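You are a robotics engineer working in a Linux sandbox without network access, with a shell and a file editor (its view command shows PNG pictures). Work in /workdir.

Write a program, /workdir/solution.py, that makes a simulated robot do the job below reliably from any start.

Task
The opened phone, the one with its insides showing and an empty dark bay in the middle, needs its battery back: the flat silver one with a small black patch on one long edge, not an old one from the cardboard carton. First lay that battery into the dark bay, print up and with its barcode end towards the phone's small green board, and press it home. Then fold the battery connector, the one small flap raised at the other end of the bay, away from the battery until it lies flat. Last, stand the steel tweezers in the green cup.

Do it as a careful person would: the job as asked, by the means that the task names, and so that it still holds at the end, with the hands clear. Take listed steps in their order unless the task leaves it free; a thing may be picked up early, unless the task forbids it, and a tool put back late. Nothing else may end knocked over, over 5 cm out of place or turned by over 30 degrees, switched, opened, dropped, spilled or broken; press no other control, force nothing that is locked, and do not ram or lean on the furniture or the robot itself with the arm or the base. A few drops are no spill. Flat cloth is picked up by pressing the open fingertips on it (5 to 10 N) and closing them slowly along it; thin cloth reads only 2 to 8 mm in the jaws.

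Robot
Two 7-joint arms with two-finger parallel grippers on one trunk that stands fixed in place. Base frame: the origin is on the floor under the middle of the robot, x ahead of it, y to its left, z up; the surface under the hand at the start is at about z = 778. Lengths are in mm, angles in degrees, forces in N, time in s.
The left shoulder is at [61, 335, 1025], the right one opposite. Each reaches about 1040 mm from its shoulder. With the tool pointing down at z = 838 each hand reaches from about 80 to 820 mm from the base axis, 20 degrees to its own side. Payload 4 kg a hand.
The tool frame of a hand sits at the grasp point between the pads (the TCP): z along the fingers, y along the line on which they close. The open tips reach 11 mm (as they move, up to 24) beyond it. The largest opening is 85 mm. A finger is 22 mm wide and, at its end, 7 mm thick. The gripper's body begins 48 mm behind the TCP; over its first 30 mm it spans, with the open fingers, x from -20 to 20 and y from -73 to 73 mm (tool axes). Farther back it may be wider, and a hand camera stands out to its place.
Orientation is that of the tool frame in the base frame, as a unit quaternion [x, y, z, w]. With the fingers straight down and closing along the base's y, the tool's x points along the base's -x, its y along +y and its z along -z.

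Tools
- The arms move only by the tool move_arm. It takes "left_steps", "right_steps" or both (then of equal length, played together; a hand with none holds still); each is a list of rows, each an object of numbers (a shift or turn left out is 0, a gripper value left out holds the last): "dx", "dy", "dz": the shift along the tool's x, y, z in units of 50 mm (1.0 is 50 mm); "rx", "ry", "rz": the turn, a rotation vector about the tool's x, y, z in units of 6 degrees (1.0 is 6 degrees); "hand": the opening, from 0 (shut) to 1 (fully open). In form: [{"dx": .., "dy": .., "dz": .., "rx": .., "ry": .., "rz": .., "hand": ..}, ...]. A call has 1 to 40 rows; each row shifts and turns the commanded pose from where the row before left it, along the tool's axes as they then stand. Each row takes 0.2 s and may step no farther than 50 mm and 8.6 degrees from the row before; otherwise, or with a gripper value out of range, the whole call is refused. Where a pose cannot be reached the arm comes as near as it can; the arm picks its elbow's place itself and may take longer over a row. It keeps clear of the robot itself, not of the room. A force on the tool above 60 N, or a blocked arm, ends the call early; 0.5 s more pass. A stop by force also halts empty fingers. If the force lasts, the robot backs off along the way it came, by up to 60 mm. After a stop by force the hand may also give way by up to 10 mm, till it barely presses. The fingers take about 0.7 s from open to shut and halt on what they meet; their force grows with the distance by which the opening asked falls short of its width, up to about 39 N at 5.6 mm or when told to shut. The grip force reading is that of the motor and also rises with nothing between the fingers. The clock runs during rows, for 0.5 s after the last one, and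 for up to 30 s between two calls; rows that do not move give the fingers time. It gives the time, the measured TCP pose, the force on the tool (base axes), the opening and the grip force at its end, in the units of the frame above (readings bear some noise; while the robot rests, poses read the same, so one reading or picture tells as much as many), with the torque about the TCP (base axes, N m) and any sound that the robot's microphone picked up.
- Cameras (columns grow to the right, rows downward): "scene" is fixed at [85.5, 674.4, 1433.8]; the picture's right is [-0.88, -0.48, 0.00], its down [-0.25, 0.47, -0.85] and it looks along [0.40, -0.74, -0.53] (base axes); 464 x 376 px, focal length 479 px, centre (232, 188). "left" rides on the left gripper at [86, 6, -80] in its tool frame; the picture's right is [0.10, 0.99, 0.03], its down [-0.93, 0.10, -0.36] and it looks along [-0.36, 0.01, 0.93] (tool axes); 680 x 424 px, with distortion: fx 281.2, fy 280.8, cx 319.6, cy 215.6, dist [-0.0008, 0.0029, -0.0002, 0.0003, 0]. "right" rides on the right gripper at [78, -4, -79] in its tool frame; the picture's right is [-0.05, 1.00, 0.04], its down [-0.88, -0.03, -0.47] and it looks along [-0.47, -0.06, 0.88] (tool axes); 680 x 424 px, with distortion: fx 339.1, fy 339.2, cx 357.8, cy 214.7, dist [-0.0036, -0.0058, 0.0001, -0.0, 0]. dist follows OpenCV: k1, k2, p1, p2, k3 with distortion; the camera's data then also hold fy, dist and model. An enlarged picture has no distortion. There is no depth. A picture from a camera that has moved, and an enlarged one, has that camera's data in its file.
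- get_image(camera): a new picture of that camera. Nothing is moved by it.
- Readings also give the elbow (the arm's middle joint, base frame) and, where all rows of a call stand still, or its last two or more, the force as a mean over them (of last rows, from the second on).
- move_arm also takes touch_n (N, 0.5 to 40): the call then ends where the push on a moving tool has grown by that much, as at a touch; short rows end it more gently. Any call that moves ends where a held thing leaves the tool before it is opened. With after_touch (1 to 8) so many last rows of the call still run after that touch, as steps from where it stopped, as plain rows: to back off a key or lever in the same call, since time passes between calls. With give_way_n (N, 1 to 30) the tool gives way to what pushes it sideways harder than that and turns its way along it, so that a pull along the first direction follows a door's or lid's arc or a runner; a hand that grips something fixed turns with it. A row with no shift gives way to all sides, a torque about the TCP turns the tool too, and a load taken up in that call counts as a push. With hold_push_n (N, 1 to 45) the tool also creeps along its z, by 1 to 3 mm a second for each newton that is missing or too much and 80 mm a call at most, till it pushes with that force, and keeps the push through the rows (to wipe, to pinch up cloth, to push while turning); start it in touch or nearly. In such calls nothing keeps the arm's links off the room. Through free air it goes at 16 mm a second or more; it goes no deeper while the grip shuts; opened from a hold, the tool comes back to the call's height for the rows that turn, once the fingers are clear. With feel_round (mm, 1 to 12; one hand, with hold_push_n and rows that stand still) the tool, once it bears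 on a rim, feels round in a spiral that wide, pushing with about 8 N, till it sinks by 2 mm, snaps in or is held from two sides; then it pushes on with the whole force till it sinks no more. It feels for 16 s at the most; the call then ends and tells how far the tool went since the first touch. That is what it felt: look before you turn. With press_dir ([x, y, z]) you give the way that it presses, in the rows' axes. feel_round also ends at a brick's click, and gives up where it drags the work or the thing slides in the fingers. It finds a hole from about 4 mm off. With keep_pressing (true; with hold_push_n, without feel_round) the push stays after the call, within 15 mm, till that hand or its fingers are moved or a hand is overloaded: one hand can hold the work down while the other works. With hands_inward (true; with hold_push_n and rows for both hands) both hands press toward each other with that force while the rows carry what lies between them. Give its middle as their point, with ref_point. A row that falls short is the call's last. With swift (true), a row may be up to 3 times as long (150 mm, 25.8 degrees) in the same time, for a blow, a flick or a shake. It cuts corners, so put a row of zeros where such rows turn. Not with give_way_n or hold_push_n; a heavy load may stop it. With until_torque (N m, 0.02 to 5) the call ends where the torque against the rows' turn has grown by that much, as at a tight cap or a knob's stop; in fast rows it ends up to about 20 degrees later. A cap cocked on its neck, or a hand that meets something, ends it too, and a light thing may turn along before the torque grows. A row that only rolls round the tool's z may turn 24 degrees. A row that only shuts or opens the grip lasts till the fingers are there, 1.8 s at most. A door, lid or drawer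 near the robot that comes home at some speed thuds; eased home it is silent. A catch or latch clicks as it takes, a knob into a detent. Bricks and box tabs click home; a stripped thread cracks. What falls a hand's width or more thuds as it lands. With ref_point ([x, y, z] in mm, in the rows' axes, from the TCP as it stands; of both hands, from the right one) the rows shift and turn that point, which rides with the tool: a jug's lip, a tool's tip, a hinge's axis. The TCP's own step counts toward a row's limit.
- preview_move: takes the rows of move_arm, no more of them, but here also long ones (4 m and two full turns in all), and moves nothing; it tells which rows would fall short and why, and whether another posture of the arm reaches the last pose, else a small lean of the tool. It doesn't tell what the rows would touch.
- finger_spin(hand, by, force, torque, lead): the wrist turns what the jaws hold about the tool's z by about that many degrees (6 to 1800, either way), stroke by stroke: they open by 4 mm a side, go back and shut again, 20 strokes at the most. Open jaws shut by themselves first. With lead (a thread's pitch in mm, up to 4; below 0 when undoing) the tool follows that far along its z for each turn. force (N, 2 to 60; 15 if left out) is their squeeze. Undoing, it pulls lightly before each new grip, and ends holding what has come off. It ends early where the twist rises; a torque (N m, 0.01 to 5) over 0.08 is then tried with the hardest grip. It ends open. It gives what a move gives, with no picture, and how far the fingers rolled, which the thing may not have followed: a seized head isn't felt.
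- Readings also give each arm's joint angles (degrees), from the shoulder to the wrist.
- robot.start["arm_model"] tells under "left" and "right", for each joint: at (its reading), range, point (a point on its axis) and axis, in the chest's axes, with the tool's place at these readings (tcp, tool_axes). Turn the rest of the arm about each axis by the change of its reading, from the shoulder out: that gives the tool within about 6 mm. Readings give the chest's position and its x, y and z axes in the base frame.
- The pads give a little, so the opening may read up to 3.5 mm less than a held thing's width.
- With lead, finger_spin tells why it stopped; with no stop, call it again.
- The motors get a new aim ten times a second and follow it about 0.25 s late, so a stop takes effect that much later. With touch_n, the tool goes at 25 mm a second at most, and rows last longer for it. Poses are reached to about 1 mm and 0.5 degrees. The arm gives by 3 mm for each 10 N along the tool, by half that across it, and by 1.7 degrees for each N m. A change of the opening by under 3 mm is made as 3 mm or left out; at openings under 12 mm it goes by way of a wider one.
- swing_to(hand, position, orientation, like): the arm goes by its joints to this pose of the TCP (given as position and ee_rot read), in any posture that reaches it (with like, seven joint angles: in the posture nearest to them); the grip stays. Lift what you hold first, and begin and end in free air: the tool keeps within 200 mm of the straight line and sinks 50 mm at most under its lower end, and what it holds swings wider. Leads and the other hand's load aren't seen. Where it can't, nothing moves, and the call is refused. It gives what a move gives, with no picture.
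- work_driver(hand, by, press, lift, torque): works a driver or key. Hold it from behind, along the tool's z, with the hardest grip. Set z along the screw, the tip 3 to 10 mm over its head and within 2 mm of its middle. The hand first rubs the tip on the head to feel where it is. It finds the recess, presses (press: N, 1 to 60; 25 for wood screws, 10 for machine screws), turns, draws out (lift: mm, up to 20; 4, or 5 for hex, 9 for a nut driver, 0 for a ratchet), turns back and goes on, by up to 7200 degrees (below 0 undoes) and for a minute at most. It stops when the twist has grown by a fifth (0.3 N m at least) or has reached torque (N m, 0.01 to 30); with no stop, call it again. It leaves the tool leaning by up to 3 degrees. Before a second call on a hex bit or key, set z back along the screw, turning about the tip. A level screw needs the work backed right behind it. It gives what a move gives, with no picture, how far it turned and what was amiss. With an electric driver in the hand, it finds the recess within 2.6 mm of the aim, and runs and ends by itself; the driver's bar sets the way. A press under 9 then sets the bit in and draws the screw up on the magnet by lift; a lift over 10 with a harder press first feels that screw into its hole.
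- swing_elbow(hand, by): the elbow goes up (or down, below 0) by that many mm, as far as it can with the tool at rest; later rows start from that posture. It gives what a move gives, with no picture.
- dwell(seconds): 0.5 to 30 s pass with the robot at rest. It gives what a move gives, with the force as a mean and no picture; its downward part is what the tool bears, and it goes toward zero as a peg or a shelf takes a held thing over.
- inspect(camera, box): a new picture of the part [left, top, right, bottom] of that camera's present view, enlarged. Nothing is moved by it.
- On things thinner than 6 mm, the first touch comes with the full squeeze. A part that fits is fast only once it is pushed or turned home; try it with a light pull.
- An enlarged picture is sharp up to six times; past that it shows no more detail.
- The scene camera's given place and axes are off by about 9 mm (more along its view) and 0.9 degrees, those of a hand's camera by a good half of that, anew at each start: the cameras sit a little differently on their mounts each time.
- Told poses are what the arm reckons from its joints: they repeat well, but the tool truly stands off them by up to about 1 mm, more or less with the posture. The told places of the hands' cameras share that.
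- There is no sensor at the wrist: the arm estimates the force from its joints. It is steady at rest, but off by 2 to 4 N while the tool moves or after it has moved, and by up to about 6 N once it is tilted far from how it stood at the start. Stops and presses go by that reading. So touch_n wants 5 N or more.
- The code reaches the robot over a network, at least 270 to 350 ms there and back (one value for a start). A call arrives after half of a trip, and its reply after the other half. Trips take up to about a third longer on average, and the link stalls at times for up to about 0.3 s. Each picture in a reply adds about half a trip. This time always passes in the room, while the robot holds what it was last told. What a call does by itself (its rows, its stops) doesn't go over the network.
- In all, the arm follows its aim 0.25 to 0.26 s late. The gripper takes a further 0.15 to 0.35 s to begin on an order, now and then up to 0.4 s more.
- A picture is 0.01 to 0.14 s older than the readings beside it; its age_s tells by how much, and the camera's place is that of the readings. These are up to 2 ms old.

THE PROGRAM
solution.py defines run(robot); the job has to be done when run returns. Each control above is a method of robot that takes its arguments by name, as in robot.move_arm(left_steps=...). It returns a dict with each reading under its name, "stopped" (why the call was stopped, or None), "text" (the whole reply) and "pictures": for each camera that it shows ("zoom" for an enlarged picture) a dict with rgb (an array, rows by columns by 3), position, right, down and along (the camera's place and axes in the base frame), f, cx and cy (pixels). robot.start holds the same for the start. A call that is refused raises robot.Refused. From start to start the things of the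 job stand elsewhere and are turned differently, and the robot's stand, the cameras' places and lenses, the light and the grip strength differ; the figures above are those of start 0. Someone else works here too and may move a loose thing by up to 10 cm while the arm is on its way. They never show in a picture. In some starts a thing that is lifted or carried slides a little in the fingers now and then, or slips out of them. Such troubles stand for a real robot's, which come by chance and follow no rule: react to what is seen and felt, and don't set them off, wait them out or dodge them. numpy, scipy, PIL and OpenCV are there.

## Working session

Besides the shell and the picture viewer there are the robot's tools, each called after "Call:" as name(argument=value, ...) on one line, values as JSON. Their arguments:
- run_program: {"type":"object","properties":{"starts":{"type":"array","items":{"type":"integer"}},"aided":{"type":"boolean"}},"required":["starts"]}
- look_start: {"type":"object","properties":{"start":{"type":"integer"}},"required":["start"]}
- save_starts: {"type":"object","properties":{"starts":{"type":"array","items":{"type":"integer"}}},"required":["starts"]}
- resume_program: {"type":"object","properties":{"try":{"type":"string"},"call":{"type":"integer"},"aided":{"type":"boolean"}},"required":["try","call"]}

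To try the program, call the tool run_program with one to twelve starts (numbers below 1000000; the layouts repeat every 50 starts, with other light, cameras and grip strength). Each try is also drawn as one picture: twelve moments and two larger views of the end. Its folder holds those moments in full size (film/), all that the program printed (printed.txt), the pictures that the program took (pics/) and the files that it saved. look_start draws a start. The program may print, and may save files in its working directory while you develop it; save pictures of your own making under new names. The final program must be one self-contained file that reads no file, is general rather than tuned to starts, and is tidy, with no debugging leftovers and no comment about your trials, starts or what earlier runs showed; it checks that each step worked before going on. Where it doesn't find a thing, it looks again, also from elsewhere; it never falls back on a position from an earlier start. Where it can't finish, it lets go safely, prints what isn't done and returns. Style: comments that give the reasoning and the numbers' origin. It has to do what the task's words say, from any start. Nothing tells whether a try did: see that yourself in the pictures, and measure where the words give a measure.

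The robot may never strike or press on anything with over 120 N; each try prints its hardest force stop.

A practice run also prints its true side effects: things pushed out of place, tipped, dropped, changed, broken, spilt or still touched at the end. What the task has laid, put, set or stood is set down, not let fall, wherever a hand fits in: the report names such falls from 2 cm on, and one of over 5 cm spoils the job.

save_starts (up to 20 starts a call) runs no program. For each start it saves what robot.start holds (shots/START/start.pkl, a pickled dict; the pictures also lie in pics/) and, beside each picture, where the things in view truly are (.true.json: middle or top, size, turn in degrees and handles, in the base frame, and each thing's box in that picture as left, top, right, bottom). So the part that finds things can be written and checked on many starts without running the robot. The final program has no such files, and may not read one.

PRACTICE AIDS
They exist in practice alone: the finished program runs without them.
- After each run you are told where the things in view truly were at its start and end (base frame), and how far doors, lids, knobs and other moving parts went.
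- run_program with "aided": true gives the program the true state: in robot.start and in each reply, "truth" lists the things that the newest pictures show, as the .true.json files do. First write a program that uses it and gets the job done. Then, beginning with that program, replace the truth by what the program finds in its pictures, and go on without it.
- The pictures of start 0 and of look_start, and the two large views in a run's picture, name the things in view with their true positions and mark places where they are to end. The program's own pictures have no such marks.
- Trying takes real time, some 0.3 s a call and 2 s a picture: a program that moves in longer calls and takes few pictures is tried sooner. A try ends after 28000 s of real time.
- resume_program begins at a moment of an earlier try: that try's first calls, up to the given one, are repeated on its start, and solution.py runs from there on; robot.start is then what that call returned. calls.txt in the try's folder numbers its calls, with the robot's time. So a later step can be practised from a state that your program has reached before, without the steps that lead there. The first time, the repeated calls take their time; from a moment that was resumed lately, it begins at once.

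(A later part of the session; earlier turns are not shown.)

Call:
run_program(starts=[20,23,24,28,29], aided=true)

```text
start 20: the program ran to its end; ended at 260 s after 132 calls; force stops 0; side effects: none; picture: runs/035_start20/film.png
truly, at the start (base frame, mm): opened phone middle [451.0, 85.0, 781.0], turned -89.0 degrees; battery connector middle [472.0, 106.0, 789.0], turned to 87.9 degrees (shut 0.0, open 100.0); steel tweezers middle [499.0, -81.0, 782.0], turned 23.0 degrees; green cup middle [938.0, 26.0, 810.0], turned 28.0 degrees; taped camera module middle [423.0, 286.0, 894.0], turned 3.0 degrees; blue sticker middle [375.0, 287.0, 864.0], turned 3.0 degrees; lens sticker strip middle [471.0, 292.0, 858.0], turned 3.0 degrees; green display box middle [522.0, 360.0, 888.0], turned -86.0 degrees; carded battery middle [502.0, 414.0, 939.0], turned -90.0 degrees; soldering iron middle [397.0, -260.0, 848.0], turned -170.0 degrees; pry card middle [425.0, 189.0, 778.0], turned -7.0 degrees; phone volume key middle [412.0, 129.0, 782.0], slid to -0.0 (shut 0.0, open 1.0); main board middle [450.0, 134.0, 782.0], turned -87.0 degrees; green display box middle [522.0, 361.0, 848.0], turned -87.0 degrees; display connector middle [442.0, 111.0, 783.0], turned to -0.0 degrees (shut 0.0, open 100.0); phone power key middle [412.0, 103.0, 782.0], slid to -0.0 (shut 0.0, open 1.0)
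truly, at the end (base frame, mm): opened phone middle [451.0, 85.0, 781.0], turned -89.0 degrees; battery connector middle [472.0, 112.0, 783.0], turned to -0.0 degrees (shut 0.0, open 100.0); steel tweezers middle [499.0, -81.0, 782.0], turned 23.0 degrees; green cup middle [938.0, 26.0, 810.0], turned 28.0 degrees; phone battery middle [451.0, 65.0, 783.0], turned -89.0 degrees; display connector middle [442.0, 111.0, 783.0], turned to -0.0 degrees (shut 0.0, open 100.0); silicone repair mat middle [535.0, 22.0, 777.0], turned -87.0 degrees; phone back cover middle [552.0, 57.0, 779.0], turned -89.0 degrees; sim tray middle [551.0, 45.0, 780.0], turned -72.0 degrees; board cover middle [545.0, 103.0, 780.0], turned -88.0 degrees; main board middle [450.0, 135.0, 782.0], turned -88.0 degrees; phone power key middle [413.0, 103.0, 782.0], slid to -0.0 (shut 0.0, open 1.0); phone volume key middle [412.0, 130.0, 782.0], slid to -0.0 (shut 0.0, open 1.0); phone middle frame middle [593.0, 26.0, 792.0], turned -88.0 degrees; pry card middle [425.0, 189.0, 778.0], turned -7.0 degrees; steel tweezers leg middle [501.0, -87.0, 782.0], turned to -0.0 degrees (shut 0.0, open 5.0)
truly, parts that move: battery connector turns from 0 (shut) to 100 (open) degrees: 87.9 at the start, -0 to 87.9 on the way, -0 at the end; phone volume key slides from 0 (shut) to 1 (open) mm: -0 at the start, -0 to -0 on the way, -0 at the end; display connector turns from 0 (shut) to 100 (open) degrees: -0 at the start, -0 to -0 on the way, -0 at the end; phone power key slides from 0 (shut) to 1 (open) mm: -0 at the start, -0 to -0 on the way, -0 at the end; grey screwdriver swivel cap turns from 0 (shut) to 360 (open) degrees: 0 at the start, 0 to 0 on the way, 0 at the end; steel tweezers leg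 turns from 0 (shut) to 5 (open) degrees: -0 at the start, -0 to -0 on the way, -0 at the end; pink screwdriver swivel cap turns from 0 (shut) to 360 (open) degrees: 0.1 at the start, 0.1 to 0.1 on the way, 0.1 at the end
variant [(1, 20, 2, -4)]
setback: a move was cut short: stopped in row 9 (right hand): the held thing left the tool; the commanded pose is now the measured one
setback: dropped on purpose
setback: the phone is no longer where it was

start 23: the program ran to its end; ended at 309 s after 183 calls; force stops 0; side effects: none; picture: runs/035_start23/film.png
truly, at the start (base frame, mm): opened phone middle [403.0, 64.0, 776.0], turned -94.0 degrees; battery connector middle [427.0, 84.0, 784.0], turned to 85.6 degrees (shut 0.0, open 100.0); steel tweezers middle [443.0, -100.0, 777.0], turned 14.0 degrees; green cup middle [853.0, -220.0, 805.0], turned 41.0 degrees; taped camera module middle [392.0, 267.0, 890.0], turned -2.0 degrees; lens sticker strip middle [441.0, 269.0, 854.0], turned -2.0 degrees; blue sticker middle [344.0, 272.0, 859.0], turned -2.0 degrees; carded battery middle [475.0, 398.0, 935.0], turned -100.0 degrees; green display box middle [497.0, 333.0, 880.0], turned -91.0 degrees; soldering iron middle [323.0, -276.0, 844.0], turned -175.0 degrees; green display box middle [497.0, 333.0, 841.0], turned -91.0 degrees; main board middle [407.0, 113.0, 777.0], turned -92.0 degrees; pry card middle [386.0, 170.0, 773.0], turned -11.0 degrees; screen protector pack middle [505.0, 225.0, 784.0], turned -90.0 degrees; display connector middle [397.0, 91.0, 778.0], turned to -0.0 degrees (shut 0.0, open 100.0); phone volume key middle [368.0, 112.0, 777.0], slid to -0.0 (shut 0.0, open 1.0)
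truly, at the end (base frame, mm): opened phone middle [407.0, 90.0, 776.0], turned -90.0 degrees; battery connector middle [429.0, 116.0, 778.0], turned to -0.0 degrees (shut 0.0, open 100.0); steel tweezers middle [443.0, -100.0, 777.0], turned 14.0 degrees; green cup middle [853.0, -220.0, 805.0], turned 41.0 degrees; phone battery middle [407.0, 70.0, 778.0], turned -90.0 degrees; board cover middle [499.0, 74.0, 776.0], turned -93.0 degrees; display connector middle [399.0, 116.0, 778.0], turned to -0.0 degrees (shut 0.0, open 100.0); phone back cover middle [502.0, 28.0, 775.0], turned -93.0 degrees; sim tray middle [500.0, 17.0, 776.0], turned -77.0 degrees; main board middle [407.0, 139.0, 777.0], turned -89.0 degrees; phone power key middle [369.0, 109.0, 777.0], slid to -0.0 (shut 0.0, open 1.0); silicone repair mat middle [482.0, -5.0, 773.0], turned -92.0 degrees; phone volume key middle [369.0, 135.0, 777.0], slid to -0.0 (shut 0.0, open 1.0); tiny screw middle [477.0, -38.0, 775.0], turned -102.0 degrees; tiny screw middle [480.0, -42.0, 776.0], turned -19.0 degrees; pry card middle [386.0, 181.0, 773.0], turned -1.0 degrees
truly, parts that move: battery connector turns from 0 (shut) to 100 (open) degrees: 85.6 at the start, -0 to 85.6 on the way, -0 at the end; display connector turns from 0 (shut) to 100 (open) degrees: -0 at the start, -0 to -0 on the way, -0 at the end; phone volume key slides from 0 (shut) to 1 (open) mm: -0 at the start, -0 to -0 on the way, -0 at the end; grey screwdriver swivel cap turns from 0 (shut) to 360 (open) degrees: 0 at the start, 0 to 0 on the way, 0 at the end; phone power key slides from 0 (shut) to 1 (open) mm: -0 at the start, -0 to -0 on the way, -0 at the end; steel tweezers leg turns from 0 (shut) to 5 (open) degrees: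 -0 at the start, -0 to -0 on the way, -0 at the end; pink screwdriver swivel cap turns from 0 (shut) to 360 (open) degrees: 0.1 at the start, 0.1 to 0.1 on the way, 0.1 at the end
variant [(1, -14, 1, 0)]
setback: a move was cut short: stopped in row 9 (right hand): the held thing left the tool; the commanded pose is now the measured one
setback: the phone is no longer where it was
setback: the phone is no longer where it was
setback: the phone is no longer where it was
setback: the phone is no longer where it was
setback: the battery does not lie in the bay
setback: dropped on purpose
setback: the phone is no longer where it was

start 24: the program ran to its end; ended at 303 s after 151 calls; force stops 0; side effects: none; picture: runs/035_start24/film.png
truly, at the start (base frame, mm): opened phone middle [431.0, 77.0, 785.0], turned -88.0 degrees; battery connector middle [452.0, 98.0, 793.0], turned to 92.1 degrees (shut 0.0, open 100.0); steel tweezers middle [472.0, -87.0, 786.0], turned 25.0 degrees; green cup middle [901.0, -233.0, 814.0], turned 16.0 degrees; taped camera module middle [402.0, 278.0, 899.0], turned 4.0 degrees; soldering iron middle [380.0, -269.0, 853.0], turned -170.0 degrees; lens sticker strip middle [450.0, 284.0, 862.0], turned 4.0 degrees; blue sticker middle [354.0, 279.0, 868.0], turned 4.0 degrees; green display box middle [500.0, 353.0, 895.0], turned -86.0 degrees; grey precision screwdriver middle [443.0, -135.0, 790.0], turned -167.0 degrees; carded battery middle [496.0, 408.0, 944.0], turned -126.0 degrees; pink precision screwdriver middle [470.0, -152.0, 789.0], turned -177.0 degrees; cleaning toothbrush middle [463.0, -177.0, 791.0], turned 2.0 degrees; grey screwdriver swivel cap middle [496.0, -123.0, 791.0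], turned to 0.0 degrees (shut 0.0, open 360.0); flat black brush middle [486.0, -214.0, 792.0], turned 25.0 degrees; steel tweezers leg middle [474.0, -93.0, 786.0], turned to -0.0 degrees (shut 0.0, open 5.0)
truly, at the end (base frame, mm): opened phone middle [431.0, 77.0, 785.0], turned -88.0 degrees; battery connector middle [452.0, 104.0, 787.0], turned to -0.0 degrees (shut 0.0, open 100.0); steel tweezers middle [472.0, -87.0, 786.0], turned 25.0 degrees; green cup middle [901.0, -233.0, 814.0], turned 16.0 degrees; phone battery middle [432.0, 57.0, 787.0], turned -88.0 degrees; tiny screw middle [504.0, 14.0, 784.0], turned -5.0 degrees; display connector middle [422.0, 103.0, 787.0], turned to -0.0 degrees (shut 0.0, open 100.0); silicone repair mat middle [516.0, 15.0, 782.0], turned -86.0 degrees; phone back cover middle [532.0, 50.0, 784.0], turned -88.0 degrees; sim tray middle [531.0, 38.0, 785.0], turned -71.0 degrees; tiny screw middle [520.0, 11.0, 785.0], turned -58.0 degrees; tiny screw middle [514.0, 3.0, 784.0], turned -118.0 degrees; tiny screw middle [511.0, -1.0, 784.0], turned -129.0 degrees; tiny screw middle [525.0, 7.0, 785.0], turned -49.0 degrees; board cover middle [526.0, 95.0, 785.0], turned -87.0 degrees; tiny screw middle [516.0, -6.0, 784.0], turned -58.0 degrees
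truly, parts that move: battery connector turns from 0 (shut) to 100 (open) degrees: 92.1 at the start, -0 to 92.1 on the way, -0 at the end; grey screwdriver swivel cap turns from 0 (shut) to 360 (open) degrees: 0 at the start, 0 to 0 on the way, 0 at the end; steel tweezers leg turns from 0 (shut) to 5 (open) degrees: -0 at the start, -0 to -0 on the way, -0 at the end; pink screwdriver swivel cap turns from 0 (shut) to 360 (open) degrees: 0.1 at the start, 0.1 to 0.1 on the way, 0.1 at the end; phone power key slides from 0 (shut) to 1 (open) mm: -0 at the start, -0 to -0 on the way, -0 at the end; display connector turns from 0 (shut) to 100 (open) degrees: -0 at the start, -0 to -0 on the way, -0 at the end; phone volume key slides from 0 (shut) to 1 (open) mm: -0 at the start, -0 to -0 on the way, -0 at the end
variant [(1, -30, 25, 15)]
setback: a move was cut short: stopped in row 5 (right hand): the held thing left the tool; the commanded pose is now the measured one
setback: a move was cut short: stopped in row 5 (right hand): the held thing left the tool; the commanded pose is now the measured one
setback: dropped on purpose
setback: the phone is no longer where it was

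start 28: the program ran to its end; ended at 370 s after 198 calls; force stops 0; side effects: none; picture: runs/035_start28/film.png
truly, at the start (base frame, mm): opened phone middle [426.0, 106.0, 780.0], turned -92.0 degrees; battery connector middle [449.0, 127.0, 789.0], turned to 86.4 degrees (shut 0.0, open 100.0); steel tweezers middle [464.0, -56.0, 782.0], turned 23.0 degrees; green cup middle [924.0, -141.0, 809.0], turned 45.0 degrees; taped camera module middle [410.0, 309.0, 894.0], turned 0.0 degrees; blue sticker middle [362.0, 312.0, 864.0], turned 0.0 degrees; lens sticker strip middle [458.0, 312.0, 858.0], turned 0.0 degrees; green display box middle [513.0, 377.0, 887.0], turned -89.0 degrees; soldering iron middle [354.0, -236.0, 848.0], turned -173.0 degrees; carded battery middle [511.0, 434.0, 939.0], turned -91.0 degrees; grey precision screwdriver middle [425.0, -106.0, 786.0], turned -171.0 degrees; pink precision screwdriver middle [450.0, -125.0, 784.0], turned 180.0 degrees; grey screwdriver swivel cap middle [478.0, -97.0, 786.0], turned to 0.0 degrees (shut 0.0, open 360.0); cleaning toothbrush middle [442.0, -149.0, 786.0], turned -1.0 degrees; flat black brush middle [463.0, -187.0, 788.0], turned 21.0 degrees; pink screwdriver swivel cap middle [508.0, -125.0, 785.0], turned to 0.1 degrees (shut 0.0, open 360.0)
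truly, at the end (base frame, mm): opened phone middle [430.0, 128.0, 780.0], turned -97.0 degrees; battery connector middle [455.0, 151.0, 782.0], turned to -0.0 degrees (shut 0.0, open 100.0); steel tweezers middle [464.0, -56.0, 782.0], turned 23.0 degrees; green cup middle [924.0, -141.0, 809.0], turned 45.0 degrees; phone battery middle [428.0, 108.0, 782.0], turned -97.0 degrees; display connector middle [426.0, 155.0, 782.0], turned to -0.0 degrees (shut 0.0, open 100.0); board cover middle [522.0, 119.0, 780.0], turned -91.0 degrees; phone back cover middle [526.0, 73.0, 779.0], turned -92.0 degrees; tiny screw middle [495.0, 39.0, 780.0], turned -9.0 degrees; sim tray middle [524.0, 61.0, 780.0], turned -75.0 degrees; silicone repair mat middle [507.0, 39.0, 777.0], turned -90.0 degrees; main board middle [437.0, 178.0, 782.0], turned -98.0 degrees; phone power key middle [395.0, 151.0, 782.0], slid to -0.0 (shut 0.0, open 1.0); tiny screw middle [511.0, 35.0, 780.0], turned -62.0 degrees; tiny screw middle [505.0, 27.0, 780.0], turned -122.0 degrees; tiny screw middle [515.0, 31.0, 780.0], turned -53.0 degrees
truly, parts that move: battery connector turns from 0 (shut) to 100 (open) degrees: 86.4 at the start, -0 to 86.4 on the way, -0 at the end; grey screwdriver swivel cap turns from 0 (shut) to 360 (open) degrees: 0 at the start, 0 to 0 on the way, 0 at the end; pink screwdriver swivel cap turns from 0 (shut) to 360 (open) degrees: 0.1 at the start, 0.1 to 0.1 on the way, 0.1 at the end; steel tweezers leg turns from 0 (shut) to 5 (open) degrees: -0 at the start, -0 to -0 on the way, -0 at the end; display connector turns from 0 (shut) to 100 (open) degrees: -0 at the start, -0 to -0 on the way, -0 at the end; phone power key slides from 0 (shut) to 1 (open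) mm: -0 at the start, -0 to -0 on the way, -0 at the end; phone volume key slides from 0 (shut) to 1 (open) mm: -0 at the start, -0 to -0 on the way, -0 at the end; sim tray catch slides from 0 (shut) to 1 (open) mm: -0 at the start, -0 to -0 on the way, -0 at the end
variant [(0, -14, 0, 0)]
setback: a move was cut short: stopped in row 4 (right hand): the held thing left the tool; the commanded pose is now the measured one
setback: a move was cut short: stopped in row 5 (right hand): the held thing left the tool; the commanded pose is now the measured one
setback: the phone is no longer where it was
setback: the phone is no longer where it was
setback: the phone is no longer where it was
setback: the phone is no longer where it was
setback: the battery does not lie in the bay
setback: the battery is not in the fingers

start 29: the program ran to its end; ended at 192 s after 126 calls; force stops 0; side effects: none; picture: runs/035_start29/film.png
truly, at the start (base frame, mm): opened phone middle [409.0, 66.0, 788.0], turned -98.0 degrees; battery connector middle [433.0, 82.0, 796.0], turned to 91.7 degrees (shut 0.0, open 100.0); steel tweezers middle [428.0, -108.0, 789.0], turned 9.0 degrees; green cup middle [825.0, -114.0, 817.0], turned -80.0 degrees; taped camera module middle [415.0, 269.0, 901.0], turned -6.0 degrees; blue sticker middle [368.0, 277.0, 871.0], turned -6.0 degrees; lens sticker strip middle [463.0, 267.0, 865.0], turned -6.0 degrees; green display box middle [524.0, 325.0, 895.0], turned -96.0 degrees; carded battery middle [512.0, 397.0, 946.0], turned -127.0 degrees; soldering iron middle [299.0, -266.0, 855.0], turned -180.0 degrees; glue tube middle [518.0, -276.0, 823.0], turned 10.0 degrees; flat black brush middle [413.0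, -230.0, 795.0], turned 15.0 degrees; pink precision screwdriver middle [407.0, -167.0, 792.0], turned 173.0 degrees; cleaning toothbrush middle [396.0, -191.0, 794.0], turned -8.0 degrees; grey screwdriver swivel cap middle [438.0, -142.0, 794.0], turned to 0.0 degrees (shut 0.0, open 360.0); grey precision screwdriver middle [384.0, -145.0, 793.0], turned -177.0 degrees
truly, at the end (base frame, mm): opened phone middle [409.0, 66.0, 788.0], turned -98.0 degrees; battery connector middle [434.0, 89.0, 790.0], turned to -0.0 degrees (shut 0.0, open 100.0); steel tweezers middle [428.0, -108.0, 789.0], turned 9.0 degrees; green cup middle [825.0, -114.0, 817.0], turned -80.0 degrees; phone battery middle [406.0, 46.0, 790.0], turned -98.0 degrees; tiny screw middle [470.0, -9.0, 787.0], turned -15.0 degrees; display connector middle [405.0, 93.0, 790.0], turned to -0.0 degrees (shut 0.0, open 100.0); silicone repair mat middle [481.0, -10.0, 784.0], turned -96.0 degrees; phone back cover middle [504.0, 21.0, 786.0], turned -98.0 degrees; sim tray middle [501.0, 10.0, 787.0], turned -81.0 degrees; tiny screw middle [478.0, -22.0, 787.0], turned -128.0 degrees; board cover middle [505.0, 67.0, 787.0], turned -97.0 degrees; main board middle [416.0, 115.0, 789.0], turned -97.0 degrees; phone power key middle [374.0, 90.0, 789.0], slid to -0.0 (shut 0.0, open 1.0); phone volume key middle [378.0, 116.0, 789.0], slid to -0.0 (shut 0.0, open 1.0); phone middle frame middle [539.0, -16.0, 799.0], turned -98.0 degrees
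truly, parts that move: battery connector turns from 0 (shut) to 100 (open) degrees: 91.7 at the start, -0 to 91.7 on the way, -0 at the end; grey screwdriver swivel cap turns from 0 (shut) to 360 (open) degrees: 0 at the start, 0 to 0 on the way, 0 at the end; pink screwdriver swivel cap turns from 0 (shut) to 360 (open) degrees: 0.1 at the start, 0.1 to 0.1 on the way, 0.1 at the end; display connector turns from 0 (shut) to 100 (open) degrees: -0 at the start, -0 to -0 on the way, -0 at the end; phone power key slides from 0 (shut) to 1 (open) mm: -0 at the start, -0 to -0 on the way, -0 at the end; phone volume key slides from 0 (shut) to 1 (open) mm: -0 at the start, -0 to -0 on the way, -0 at the end; steel tweezers leg turns from 0 (shut) to 5 (open) degrees: -0 at the start, -0 to -0 on the way, -0 at the end
variant [(0, 28, 1, 0)]
setback: a move was cut short: stopped in row 3 (right hand): the held thing left the tool; the commanded pose is now the measured one
setback: the phone is no longer where it was
```

```bash
cd /workdir; ls runs | tail -30; wc -l dev/p1.py dev/p2.py dev/p3.py; cat mk.sh final.sh
```

```text
027_start75
027_start76
028_start30
028_start31
028_start32
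028_start33
028_start34
028_start35
028_start36
028_start37
028_start38
028_start39
029_start31
030_start31
031_start31
032_start31
033_start31
034_start20
034_start21
034_start23
034_start24
034_start25
034_start27
034_start28
034_start29
035_start20
035_start23
035_start24
035_start28
035_start29
  398 dev/p1.py
  493 dev/p2.py
  203 dev/p3.py
 1094 total
cd /workdir; cat dev/p1.py dev/p3.py dev/p2.py dev/debug.py $1 > solution.py; python3 -m py_compile solution.py
cd /workdir; cat dev/p1.py dev/p3.py dev/p2.py > solution.py; python3 -m py_compile solution.py
```

```bash
cd /workdir; cat dev/p2.py
```

```text
# ----------------------------------------------------------------------------------------------------------- the job

class Job:
    """The steps of the job. Each takes the number of the attempt, checks its own result, and may raise Setback."""

    def __init__(self, robot):
        self.robot = robot
        self.hand = Hand(robot, "right")
        self.phone = None
        self.rim_z = BENCH_Z + MAT_THICK + RIM_HEIGHT  # until it has been felt
        self.battery_home = None                       # where the battery lay: a free place to put it back
        self.taken_at = None                           # while a thing is held, the tool pose that sets it down again
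        self.lost_at = None                            # where a thing last left the fingers by mishap
        self.only_sliding = False                      # whether this attempt moves the battery without lifting it
        self.survey_turn = 0

    @property
    def mat_z(self):
        return self.rim_z - RIM_HEIGHT

    @property
    def bench_z(self):
        return self.mat_z - MAT_THICK

    def risen(self, height):
        """The present aim, raised to at least that height over the mat."""
        aim = self.hand.aim
        return aim.moved(UP * max(0.0, self.mat_z + height - aim.place[2]))

    def go(self, *goals, **options):
        """A move that has to arrive. One that fell short without meeting anything is given a second go."""
        hand = self.hand
        if not hand.move(*goals, **options) and (hand.stopped or not hand.move(goals[-1], **options)):
            raise Setback("a move was cut short: " + (hand.stopped or "out of reach"))

    def surveys(self):
        """Pictures of the bench from one place after another, each with the middle and reach of the area to search.

        From 250 mm up the hand clears all that stands there, and sees from 100 mm behind it to 300 mm ahead.
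        The places overlap and the headings differ, since fingers and glare hide something in every picture.
        """
        posts = [(x, y, heading, np.array([x, y, self.mat_z]), 260) for x, y, heading in
                 ((420, 30, 180), (350, 0, 180), (430, 100, 90), (400, -60, 0), (560, -80, 180), (420, 130, 180))]
        if self.lost_at is not None:
            x, y, _ = self.lost_at
            posts[:0] = [(min(x - back, 700), y, heading, self.lost_at, 130) for back, heading in ((40, 180), (0, 120))]
        for x, y, heading, middle, reach in posts:
            self.go(self.risen(170), pointing_down([x, y, self.mat_z + 250], heading + self.survey_turn))
            self.hand.grip(MAX_GAP)  # open fingers hide the least
            yield self.hand.look(middle + corners(reach, reach)), middle, reach
        self.survey_turn = (self.survey_turn + 15) % 45  # nothing found: the next search is to get other views

    def let_go(self):
        """After a setback: set down whatever is still held where it came from, and lift the hand clear."""
        hand = self.hand
        if self.taken_at is not None:
            if hand.holds:
                above = self.taken_at.moved(UP * max(hand.aim.place[2] - self.taken_at.place[2], 18))
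                if hand.move(Frame([*hand.aim.place[:2], above.place[2]], hand.aim.axes), above, pace=20):
                    hand.move(self.taken_at, pace=4, touch_n=6)
            self.taken_at, self.lost_at = None, np.array([*hand.pose.place[:2], self.mat_z])
            hand.grip(min(hand.gap + 8, MAX_GAP))
        hand.move(self.risen(80), pace=15)

    # ---- the phone

    def search_phone(self):
        """Find the phone by its colours alone, as glare upsets its lightness, and make sure of it by its bosses."""
        for view, middle, reach in self.surveys():
            for _, guess in match_sketch(view, PHONE_SKETCH, middle + UP * RIM_HEIGHT, reach + 20, lightness=0.0):
                close = self.hand.look(guess(corners(68, 58)))
                phone = fit_phone(close, guess, find_bosses(close, guess, doubt=25), least=6)
                if phone is not None:  # a battery that lies on it may hide half of them
                    self.phone = phone if green_end_ahead(close, phone) else Frame.level(phone.place, phone.yaw + 180)
                    return
        raise Setback("the opened phone was not found")

    def calibrate(self, attempt):
        """Find the phone, the error of the camera's mount, and the height of the work."""
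        hand = self.hand
        hand.mount_error = np.zeros(6)
        self.search_phone()

        # The mount's error turns with the hand while the phone stays, so views from three sides tell them apart.
        # The hand steps aside towards the middle of the bench, so that its fingers leave the bosses in sight.
        sights = []
        inward = -np.sign(self.phone.place[1])
        for aside, height, heading in ((70, 150, 180), (0, 85, 180), (45, 85, 90), (0, 85, 0), (0, 55, 90)):
            x, y, _ = self.phone.place
            self.go(pointing_down([x, y + aside * inward, self.rim_z + height], heading + 10 * attempt))
            view = hand.look(self.phone(corners(75, 72)))
            bosses, pixels = find_bosses(view, self.phone, doubt=26)
            if len(bosses) >= 11:  # ten would also fit the pattern shifted by one pitch
                sights.append((view, bosses, pixels))
                hand.mount_error, self.phone = fit_mount(sights, self.phone)
        if len(sights) < 4:
            raise Setback("the phone was not seen from enough sides")

        # Pictures cannot tell a camera that sits too high from a phone that lies too low. So feel for the height:
        # opened as wide as the rows of bosses are apart, the fingertips land on both sides of the rim.
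        above = pointing_down([*self.phone.place[:2], self.rim_z + tip_reach(66) + 19], self.phone.yaw + 180)
        self.go(above, gap=66)
        self.check_phone()
        if not hand.touch(38):
            raise Setback("the phone's rim was not felt")
        self.check_phone()
        self.rim_z = hand.pose.place[2] - tip_reach(hand.gap)
        error = self.rim_z - self.phone.place[2]
        hand.mount_error[:3] -= error * hand.mount.axes[2]
        self.phone = self.phone.moved(UP * error)

    def check_phone(self):
        """Measure the phone again from where the hand is. A doubt under half the bosses' pitch rules out mix-ups."""
        view = self.hand.look(self.phone(corners(52, 42)))
        phone = fit_phone(view, self.phone, find_bosses(view, self.phone, doubt=6.5), least=5)
        if phone is None or length(phone.place - self.phone.place) > 5:
            raise Setback("the phone is no longer where it was")
        self.phone = phone
        return view

    def over_phone(self):
        """A clear view of the bay with the hand empty; the phone is sought again if it has been moved."""
        for searched in (False, True):
            self.go(self.risen(65), self.phone * pointing_down([0, 36, 60], 270))
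            self.hand.grip(MAX_GAP)
            try:
                return self.check_phone()
            except Setback:
                if searched:
                    raise
            self.search_phone()
            self.phone.place[2] = self.rim_z

    # ---- the battery

    def locate_battery(self):
        for view, middle, reach in self.surveys():
            for _, guess in match_sketch(view, BATTERY_SKETCH, middle + UP * RIM_HEIGHT, reach, lightness=1.0):
                battery = fit_battery(self.hand.look(guess(corners(52, 44))), guess)
                if battery is not None:
                    return battery
        raise Setback("the new battery was not found")

    def see_battery(self, guess):
        battery = fit_battery(self.hand.look(guess(corners(46, 39))), guess)
        if battery is None:
            raise Setback("the battery is no longer where it was")
        return battery

    def seat_misses(self, battery):
        """How far each corner of the battery is from its place in the bay, in the phone's axes."""
        return self.phone.local(battery(corners(*BATTERY_HALF))) - corners(*BATTERY_HALF) - SEAT

    def feel_battery(self):
        if abs(self.hand.gap - BATTERY_GAP) > 2.0 or not self.hand.holds:
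            raise Setback("the battery is not in the fingers")

    def pick_battery(self, battery, along):
        """Take the battery by its long edges, along mm from its middle. Gives its pose in the tool's frame."""
        hand = self.hand
        opening = BATTERY_GAP + 6.1
        for height in (45, 9):
            self.go(battery * pointing_down([along, 0, tip_reach(opening) + height], 180), gap=opening)
            battery = self.see_battery(battery)
        above = battery * pointing_down([along, 0, tip_reach(opening) + 2], 180)
        self.go(above, pace=5)
        hand.settle(above, within=0.7)

        # The pads hold only if they reach well below the middle of the thin edge. So go down till the tips touch,
        # and come up just enough for them to slide, and not to stand out under the battery.
        hand.touch(14)
        depth = tip_reach(hand.gap) - battery.local(hand.pose.place)[2]
        if depth < 2.5:
            raise Setback("the fingers do not get down beside the battery")
        self.go(hand.aim * Frame([0, 0, -0.6 - max(0.0, depth - BATTERY_THICK - 0.5)]), pace=3)
        self.taken_at = self.battery_home * battery.inverse() * hand.aim
        hand.grip(BATTERY_GAP - 3.0)  # about 20 N, the gentlest grip that the jaws have
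        self.feel_battery()
        held = hand.pose.inverse() * battery
        held.place[1] = 0.0  # the jaws have centred it

        # Carried 18 mm over the mat, it clears the phone and has hardly any way to fall.
        self.go(hand.aim.moved(UP * max(self.mat_z + BATTERY_THICK + 18 - battery.place[2], 10.0)), pace=6)
        return held

    def place_battery(self, held):
        """Line the battery up just over the rim and let it in: the fingers do not fit into the bay beside it."""
        hand = self.hand

        def over_bay(ahead, clear):
            """The tool pose with the battery ahead of its seat, and both it and the fingertips clear of the rim."""
            tool = self.phone * Frame([SEAT[0] + ahead, 0, BATTERY_THICK + clear]) * held.inverse()
            lowest = tool(corners(9, 38) + UP * tip_reach(BATTERY_GAP))[:, 2].min() - self.phone.place[2]
            return tool.moved(UP * max(0.0, clear - lowest))

        turning = over_bay(18, 12)  # over the phone no tool stands in the way of its corners
        if abs(wrap(turning.yaw - hand.aim.yaw)) > 20:
            self.go(Frame(turning.place, hand.aim.axes), turning, pace=15)
        self.go(over_bay(46, 12), pace=15)  # from here the camera sees half of the bosses past the battery
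        self.check_phone()
        self.go(over_bay(18, 12), pace=8)  # and from here the ribbon, which tells that they were the right ones
        if ribbon_missing(hand.look(self.phone(corners(48, 41))), self.phone):
            raise Setback("the phone is no longer where it was")
        self.feel_battery()
        held = hand.pose.inverse() * self.see_battery(hand.pose * held)

        # The raised connector may lean over the bay, so come down short of it and slide in under it.
        self.go(over_bay(4, 9), over_bay(4, 2), pace=8)
        self.go(over_bay(0, 1.5), pace=2)

        # With both parts in one picture the camera's remaining error cancels. Aim for half of the bay's play.
        for correction in range(8):
            if correction:
                hand.settle(over_bay(0, 1.5), within=0.22, tries=10)
            self.feel_battery()
            view = hand.look(self.phone(corners(48, 41)))
            phone = fit_phone(view, self.phone, track_bosses(view, self.phone), least=4)
            battery = fit_battery(view, hand.pose * held)
            if phone is None or battery is None:
                raise Setback("the phone or the battery has shifted")
            self.phone, held = phone, hand.pose.inverse() * battery
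            if abs(self.seat_misses(battery)[:, :2]).max() < 0.25 + 0.04 * correction:
                break
        hand.grip(BATTERY_GAP + 6.1)
        self.taken_at = None

    def push_battery(self, misses):
        """Slide a battery that has caught on the rim into the bay, with the side of the shut fingers."""
        # Push the side that overhangs most, preferring one that lies high, since that is where it rests on the rim.
        places = corners(*BATTERY_HALF)
        sides = np.sign(places[:, :2])
        overhang = misses[:, :2] * sides
        raised = sides * (misses[:, 2] @ sides) / 4
        corner, axis = np.unravel_index((overhang + 2 * raised).argmax(), overhang.shape)
        outward = np.eye(3)[axis] * sides[corner, axis]

        # A battery that lies askew is pushed near the corner, except at the end where the connector stands.
        askew = np.ptp(misses[:, axis]) > 1.5
        spot = places[corner] * 0.7 if askew and outward[0] >= 0 else np.zeros(3)
        spot[axis] = places[corner, axis]

        # A finger is 7 mm thick; ending 5.8 mm from the seated edge makes up for the arm's give.
        home = SEAT + spot + outward * 5.8 + UP * (tip_reach(0) - 0.2)
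        begin, end = (self.phone * pointing_down(home + outward * out, 180 if axis else 270)
                      for out in (overhang.max() + 5, 0))
        self.go(begin.moved(UP * 35), begin.moved(UP * 8), gap=0.0, pace=10)
        self.go(begin, pace=2, touch_n=6)
        self.hand.settle(begin, within=0.5)
        self.hand.move(self.hand.aim.moved(end.place - begin.place), pace=1.0, touch_n=6)
        self.go(self.risen(65))

    def lay_battery(self, attempt):
        """Bring the battery into the bay from wherever it lies; if it is nearly there, sliding it is enough."""
        if attempt:
            with contextlib.suppress(Setback):  # if the battery hides the phone, it is lifted off and put back first
                self.over_phone()
        battery = self.locate_battery()
        self.battery_home = self.battery_home or battery
        nearly_there = length(battery.place - self.phone(SEAT)) < 25 and abs(wrap(battery.yaw - self.phone.yaw)) < 8
        self.only_sliding = nearly_there and not self.only_sliding  # not again, if that has just failed
        if not self.only_sliding:
            self.place_battery(self.pick_battery(battery, along=(0, 0, 14, -14)[attempt % 4]))
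        for _ in range(6):
            view = self.over_phone()
            _, guess = match_sketch(view, BATTERY_SKETCH, self.phone(SEAT), 75, lightness=1.0)[0]
            battery = fit_battery(view, guess)
            if battery is None:
                break
            misses = self.seat_misses(battery)
            if abs(misses).max() > 30:
                break
            if abs(misses).max() < 1.2:  # half the bay's depth: a corner that rests on the rim is twice that high
                self.lost_at = None
                return
            self.push_battery(misses)
        raise Setback("the battery does not lie in the bay")

    def press(self, forces, sound):
        """Press with each force in turn until the sound is heard. Gives the shut fingertips' height over the rim."""
        for force in forces:
            self.hand.touch(8 + force, force)  # far enough for the arm's give of 0.3 to 0.5 mm a newton
            if sound in self.hand.heard:
                break
        return self.hand.pose.place[2] - tip_reach(0) - self.phone.place[2]

    def press_battery(self, attempt):
        """Press the middle of the battery no harder than it takes to snap home; push fits take 5 to 45 N."""
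        if attempt:
            self.over_phone()
        above = self.phone * pointing_down(SEAT + UP * (tip_reach(0) + 5), 270)
        self.hand.grip(0.0)
        self.go(above.moved(UP * 15), above, pace=15)
        if abs(self.press((6, 6), "snap") - SEAT[2]) > 2:
            raise Setback("the battery was not felt in the bay")
        self.press((16, 24, 32, 40, 48), "snap")
        self.go(above.moved(UP * 10))
        battery = fit_battery(self.over_phone(), self.phone * Frame(SEAT))
        if battery is None or abs(self.seat_misses(battery)).max() > 1.2 or "snap" not in self.hand.heard:
            raise Setback("the battery has not snapped home")

    # ---- the connector

    def fold_connector(self, attempt):
        """Sweep the shut fingers from over the battery across the connector, then press its head into the socket."""
        hand = self.hand
        if attempt:
            self.over_phone()

        # The tips pass 2 mm over the battery, from well short of the hinge to over the head's place.
        begin, end = (self.phone * pointing_down([x, FLAP_Y, tip_reach(0) + SEAT[2] + 2], 270) for x in (-27, -50))
        self.go(begin.moved(UP * 12), gap=0.0, pace=8)
        self.go(begin, pace=4)
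        hand.settle(begin, within=0.6)
        self.go(hand.aim.moved(end.place - begin.place), pace=2)
        hand.settle(end, within=0.6)
        height = self.press((6, 10, 14, 18 + 8 * attempt), "click")  # gently, since the main board bears it
        self.go(end.moved(UP * 15))
        if not flap_is_flat(self.over_phone(), self.phone) or height > 1.5 or "click" not in hand.heard:
            raise Setback("the connector has not clicked flat")

    # ---- the tweezers

    def look_out(self, place, towards):
        """Lean the hand 20 degrees towards a bearing, so that the far bench shows between the open fingers."""
        self.go(self.risen(170), Frame(place, turn(UP * towards) @ turn([0, -20, 0]) @ pointing_down(UP, 180).axes))

    def locate_cup(self):
        for y, towards in ((-70, 0), (-70, 25), (-70, -25), (50, 15), (-200, -15)):  # a finger may be in the way
            self.look_out([600, y, self.mat_z + 270], towards)
            self.hand.grip(MAX_GAP)
            cup = find_cup(self.hand.look(), self.bench_z)
            if cup is not None:
                return cup
        raise Setback("the green cup was not found")

    def cup_from_afar(self):
        """The cup in the fixed camera: about 10 mm off, but good for telling how far it has been moved."""
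        picture = self.robot.get_image(camera="scene")["pictures"]["scene"]
        return find_cup(View(picture, np.zeros(6)), self.bench_z)

    def see_tweezers(self, guess, flat):
        """The tweezers near a guess, or None. A flat outline is less telling than the V, so more of it must show."""
        view = self.hand.look(guess(corners(85, 20) + [TWEEZERS_LONG / 2, 0, 5]))
        score, tweezers = match_tweezers(view, guess, flat, (15, 8), np.arange(-5, 5.1, 0.25), (1.5, 0.2))[0]
        return tweezers if score > (0.7 if flat else 0.62) else None

    def locate_tweezers(self):
        for view, middle, reach in self.surveys():
            for flat in (False, True):
                for _, guess in match_tweezers(view, Frame(middle), flat, (reach, reach), range(360), (4, 0.5)):
                    tweezers = self.see_tweezers(guess, flat)
                    if tweezers is not None:
                        return tweezers, flat
        raise Setback("the tweezers were not found")

    def feel_tweezers(self):
        if not self.hand.holds or self.hand.gap > 12:  # they are 3 mm thick when pinched, and 10 mm wide
            raise Setback("the tweezers are not in the fingers")

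    def pick_tweezers(self, tweezers, flat, along):
        """Take the tweezers along mm from the joined end (below 0: from the tips).

        Gives their far end in the tool's frame; it points away from the camera.
        """
        hand = self.hand
        self.go(tweezers * pointing_down([70, 0, 170], 180), tweezers * pointing_down([70, 0, 110], 180), gap=40.0)
        for ahead, height in ((70, 105), (35, 55)):
            self.go(tweezers * pointing_down([ahead, 0, height], 180), pace=5, touch_n=10)
            tweezers = self.see_tweezers(tweezers, flat)
            if tweezers is None:
                raise Setback("the tweezers are no longer where they were")

        # Other tools lie close by: open just 3 mm a side wider than the tweezers, and keep 1 mm to the phone's side.
        opening = 17.0 if flat or along < 0 else 12.0
        if along < 0:
            tweezers, along = tweezers * Frame.level([TWEEZERS_LONG, 0, 0], 180), -along
            self.go(self.risen(110), tweezers * pointing_down([along, 0, 110], 180))
        aside = np.sign(tweezers.local(self.phone.place)[1])
        above = tweezers * pointing_down([along, aside, tip_reach(opening) + 19], 180)
        self.go(above, gap=opening, pace=4, touch_n=10)
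        hand.settle(above, within=0.8)
        hand.touch(32, pace=2.5)
        hand.touch(14)  # brushing a neighbour may have ended the first touch short of the mat
        self.go(hand.aim.moved(UP * 1.0))
        self.taken_at = hand.aim
        hand.grip(0.0)
        self.feel_tweezers()
        tips = hand.pose.local(tweezers([TWEEZERS_LONG, 0, 0])) * [1, 0, 0] + UP * (tip_reach(0) - 1)
        self.go(self.risen(110), pace=15)
        return tips

    def holding_over(self, cup, tips, offset):
        """The tool pose with the tips at an offset from the cup's foot, whose x points away from the shoulder.

        The fingers lean forward until the tweezers hang nearly upright. 72 degrees keeps the wrist well over the
        bench; near the end of the arm's reach they have to lean further.
        """
        site = Frame.level(cup, bearing(cup - SHOULDER))
        lean = np.interp(length((cup - SHOULDER)[:2]), (990, 1040), (72, 88))
        axes = site.axes @ turn([0, -lean, 0]) @ FINGERS_DOWN
        return Frame(site(offset) - axes @ tips, axes)

    def carry_to_cup(self, cup, tips):
        """Bring the tips over the cup's mouth, following the cup if it is moved meanwhile. Gives its place."""
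        hand = self.hand
        site = Frame.level(cup, bearing(cup - SHOULDER))
        middle = np.array([hand.aim.place[0] + 110, hand.aim.place[1] + 60, self.mat_z + 120])
        self.go(Frame(middle, hand.aim.axes), pointing_down(middle, site.yaw + 40), pace=20)  # turn over the mat

        # Shut fingers hide what is straight ahead, so the hand looks at the cup sideways. The tips hang 95 mm
        # below it, and so stay 30 mm over anything as tall as the cup.
        for swing in (40, -40):
            self.go(site * Frame([-150, 0, 200], turn(UP * swing) @ turn([0, -62, 0]) @ FINGERS_DOWN), pace=20)
            self.feel_tweezers()
            cup = find_cup(hand.look(), self.bench_z)
            if cup is not None and length(cup - site.place) < 130:  # it may have been moved by up to 100
                break
        else:
            raise Setback("the cup is no longer in sight")

        # The tips enter 13 mm short of the middle, which leaves room for tweezers that have sagged in the fingers.
        before = self.cup_from_afar()
        for _ in range(4):
            self.go(self.holding_over(cup, tips, [-13, 0, CUP_HEIGHT + 25]), pace=20)
            now = self.cup_from_afar()
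            if before is None or now is None or length(now - before) < 6:
                break
            cup, before = cup + now - before, now
        return cup

    def put_in_cup(self, cup, tips):
        """Lower the tweezers until they stand on the cup's bottom, let go, and draw the fingers back."""
        hand = self.hand
        for _ in range(3):  # so light a touch may be a mere swing of the force reading, so go on after a high one
            self.feel_tweezers()
            if hand.pose(tips)[2] > cup[2] + 15:
                hand.move(self.holding_over(cup, tips, [-11, 0, -12]), pace=5, touch_n=5)
        if hand.pose(tips)[2] > cup[2] + 30:
            self.go(self.holding_over(cup, tips, [-13, 0, CUP_HEIGHT + 40]))
            raise Setback("the tweezers do not go down into the cup")
        hand.grip(45.0)
        self.taken_at = None
        self.go(hand.aim * Frame([15, 0, -70]), pace=15)

    def tweezers_stand(self, cup):
        """Whether the cup is upright with the tweezers in it, seen with no finger in the way."""
        self.look_out(self.hand.aim.place, bearing(cup - self.hand.aim.place))
        view = self.hand.look(cup_outline(cup - UP * 20, 1.6))
        cup = find_cup(view, self.bench_z)
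        return cup is not None and not cup_is_empty(view, cup)

    def stand_tweezers(self, attempt):
        cup = self.locate_cup()
        if attempt and self.tweezers_stand(cup):
            return
        # 36 mm from the end is as near their balance point as leaves the fingers over the cup's rim.
        # The other grips are for when something is in the way there.
        tips = self.pick_tweezers(*self.locate_tweezers(), along=(36, 36, 36, -38, 24)[attempt % 5])
        self.put_in_cup(self.carry_to_cup(cup, tips), tips)
        if not self.tweezers_stand(self.locate_cup()):
            raise Setback("the tweezers are not in the cup")


def park_left_arm(robot):
    """Move the idle arm up and out to its own side, which leaves the whole mat to the right one."""
    hand = Hand(robot, "left")
    hand.move(Frame([*hand.aim.place[:2], max(hand.aim.place[2], 1080)], hand.aim.axes),
              pointing_down([380, 450, 1150], 210))


def run(robot):
    park_left_arm(robot)
    job = Job(robot)
    # The steps that carry something get the most attempts, since each slip costs one.
    steps = [("find the phone", job.calibrate, 4),
             ("lay the battery into the bay", job.lay_battery, 24),
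             ("press the battery home", job.press_battery, 3),
             ("fold the connector flat", job.fold_connector, 3),
             ("stand the tweezers in the cup", job.stand_tweezers, 8)]
    for index, (_, step, attempts) in enumerate(steps):
        for attempt in range(attempts):
            try:
                step(attempt)
                break
            except (Setback, robot.Refused) as setback:
                reason = str(setback)
                job.let_go()
        else:
            job.hand.move(job.risen(200))
            print(f"Not done: {'; '.join(name for name, _, _ in steps[index:])} ({reason}).")
            return
```

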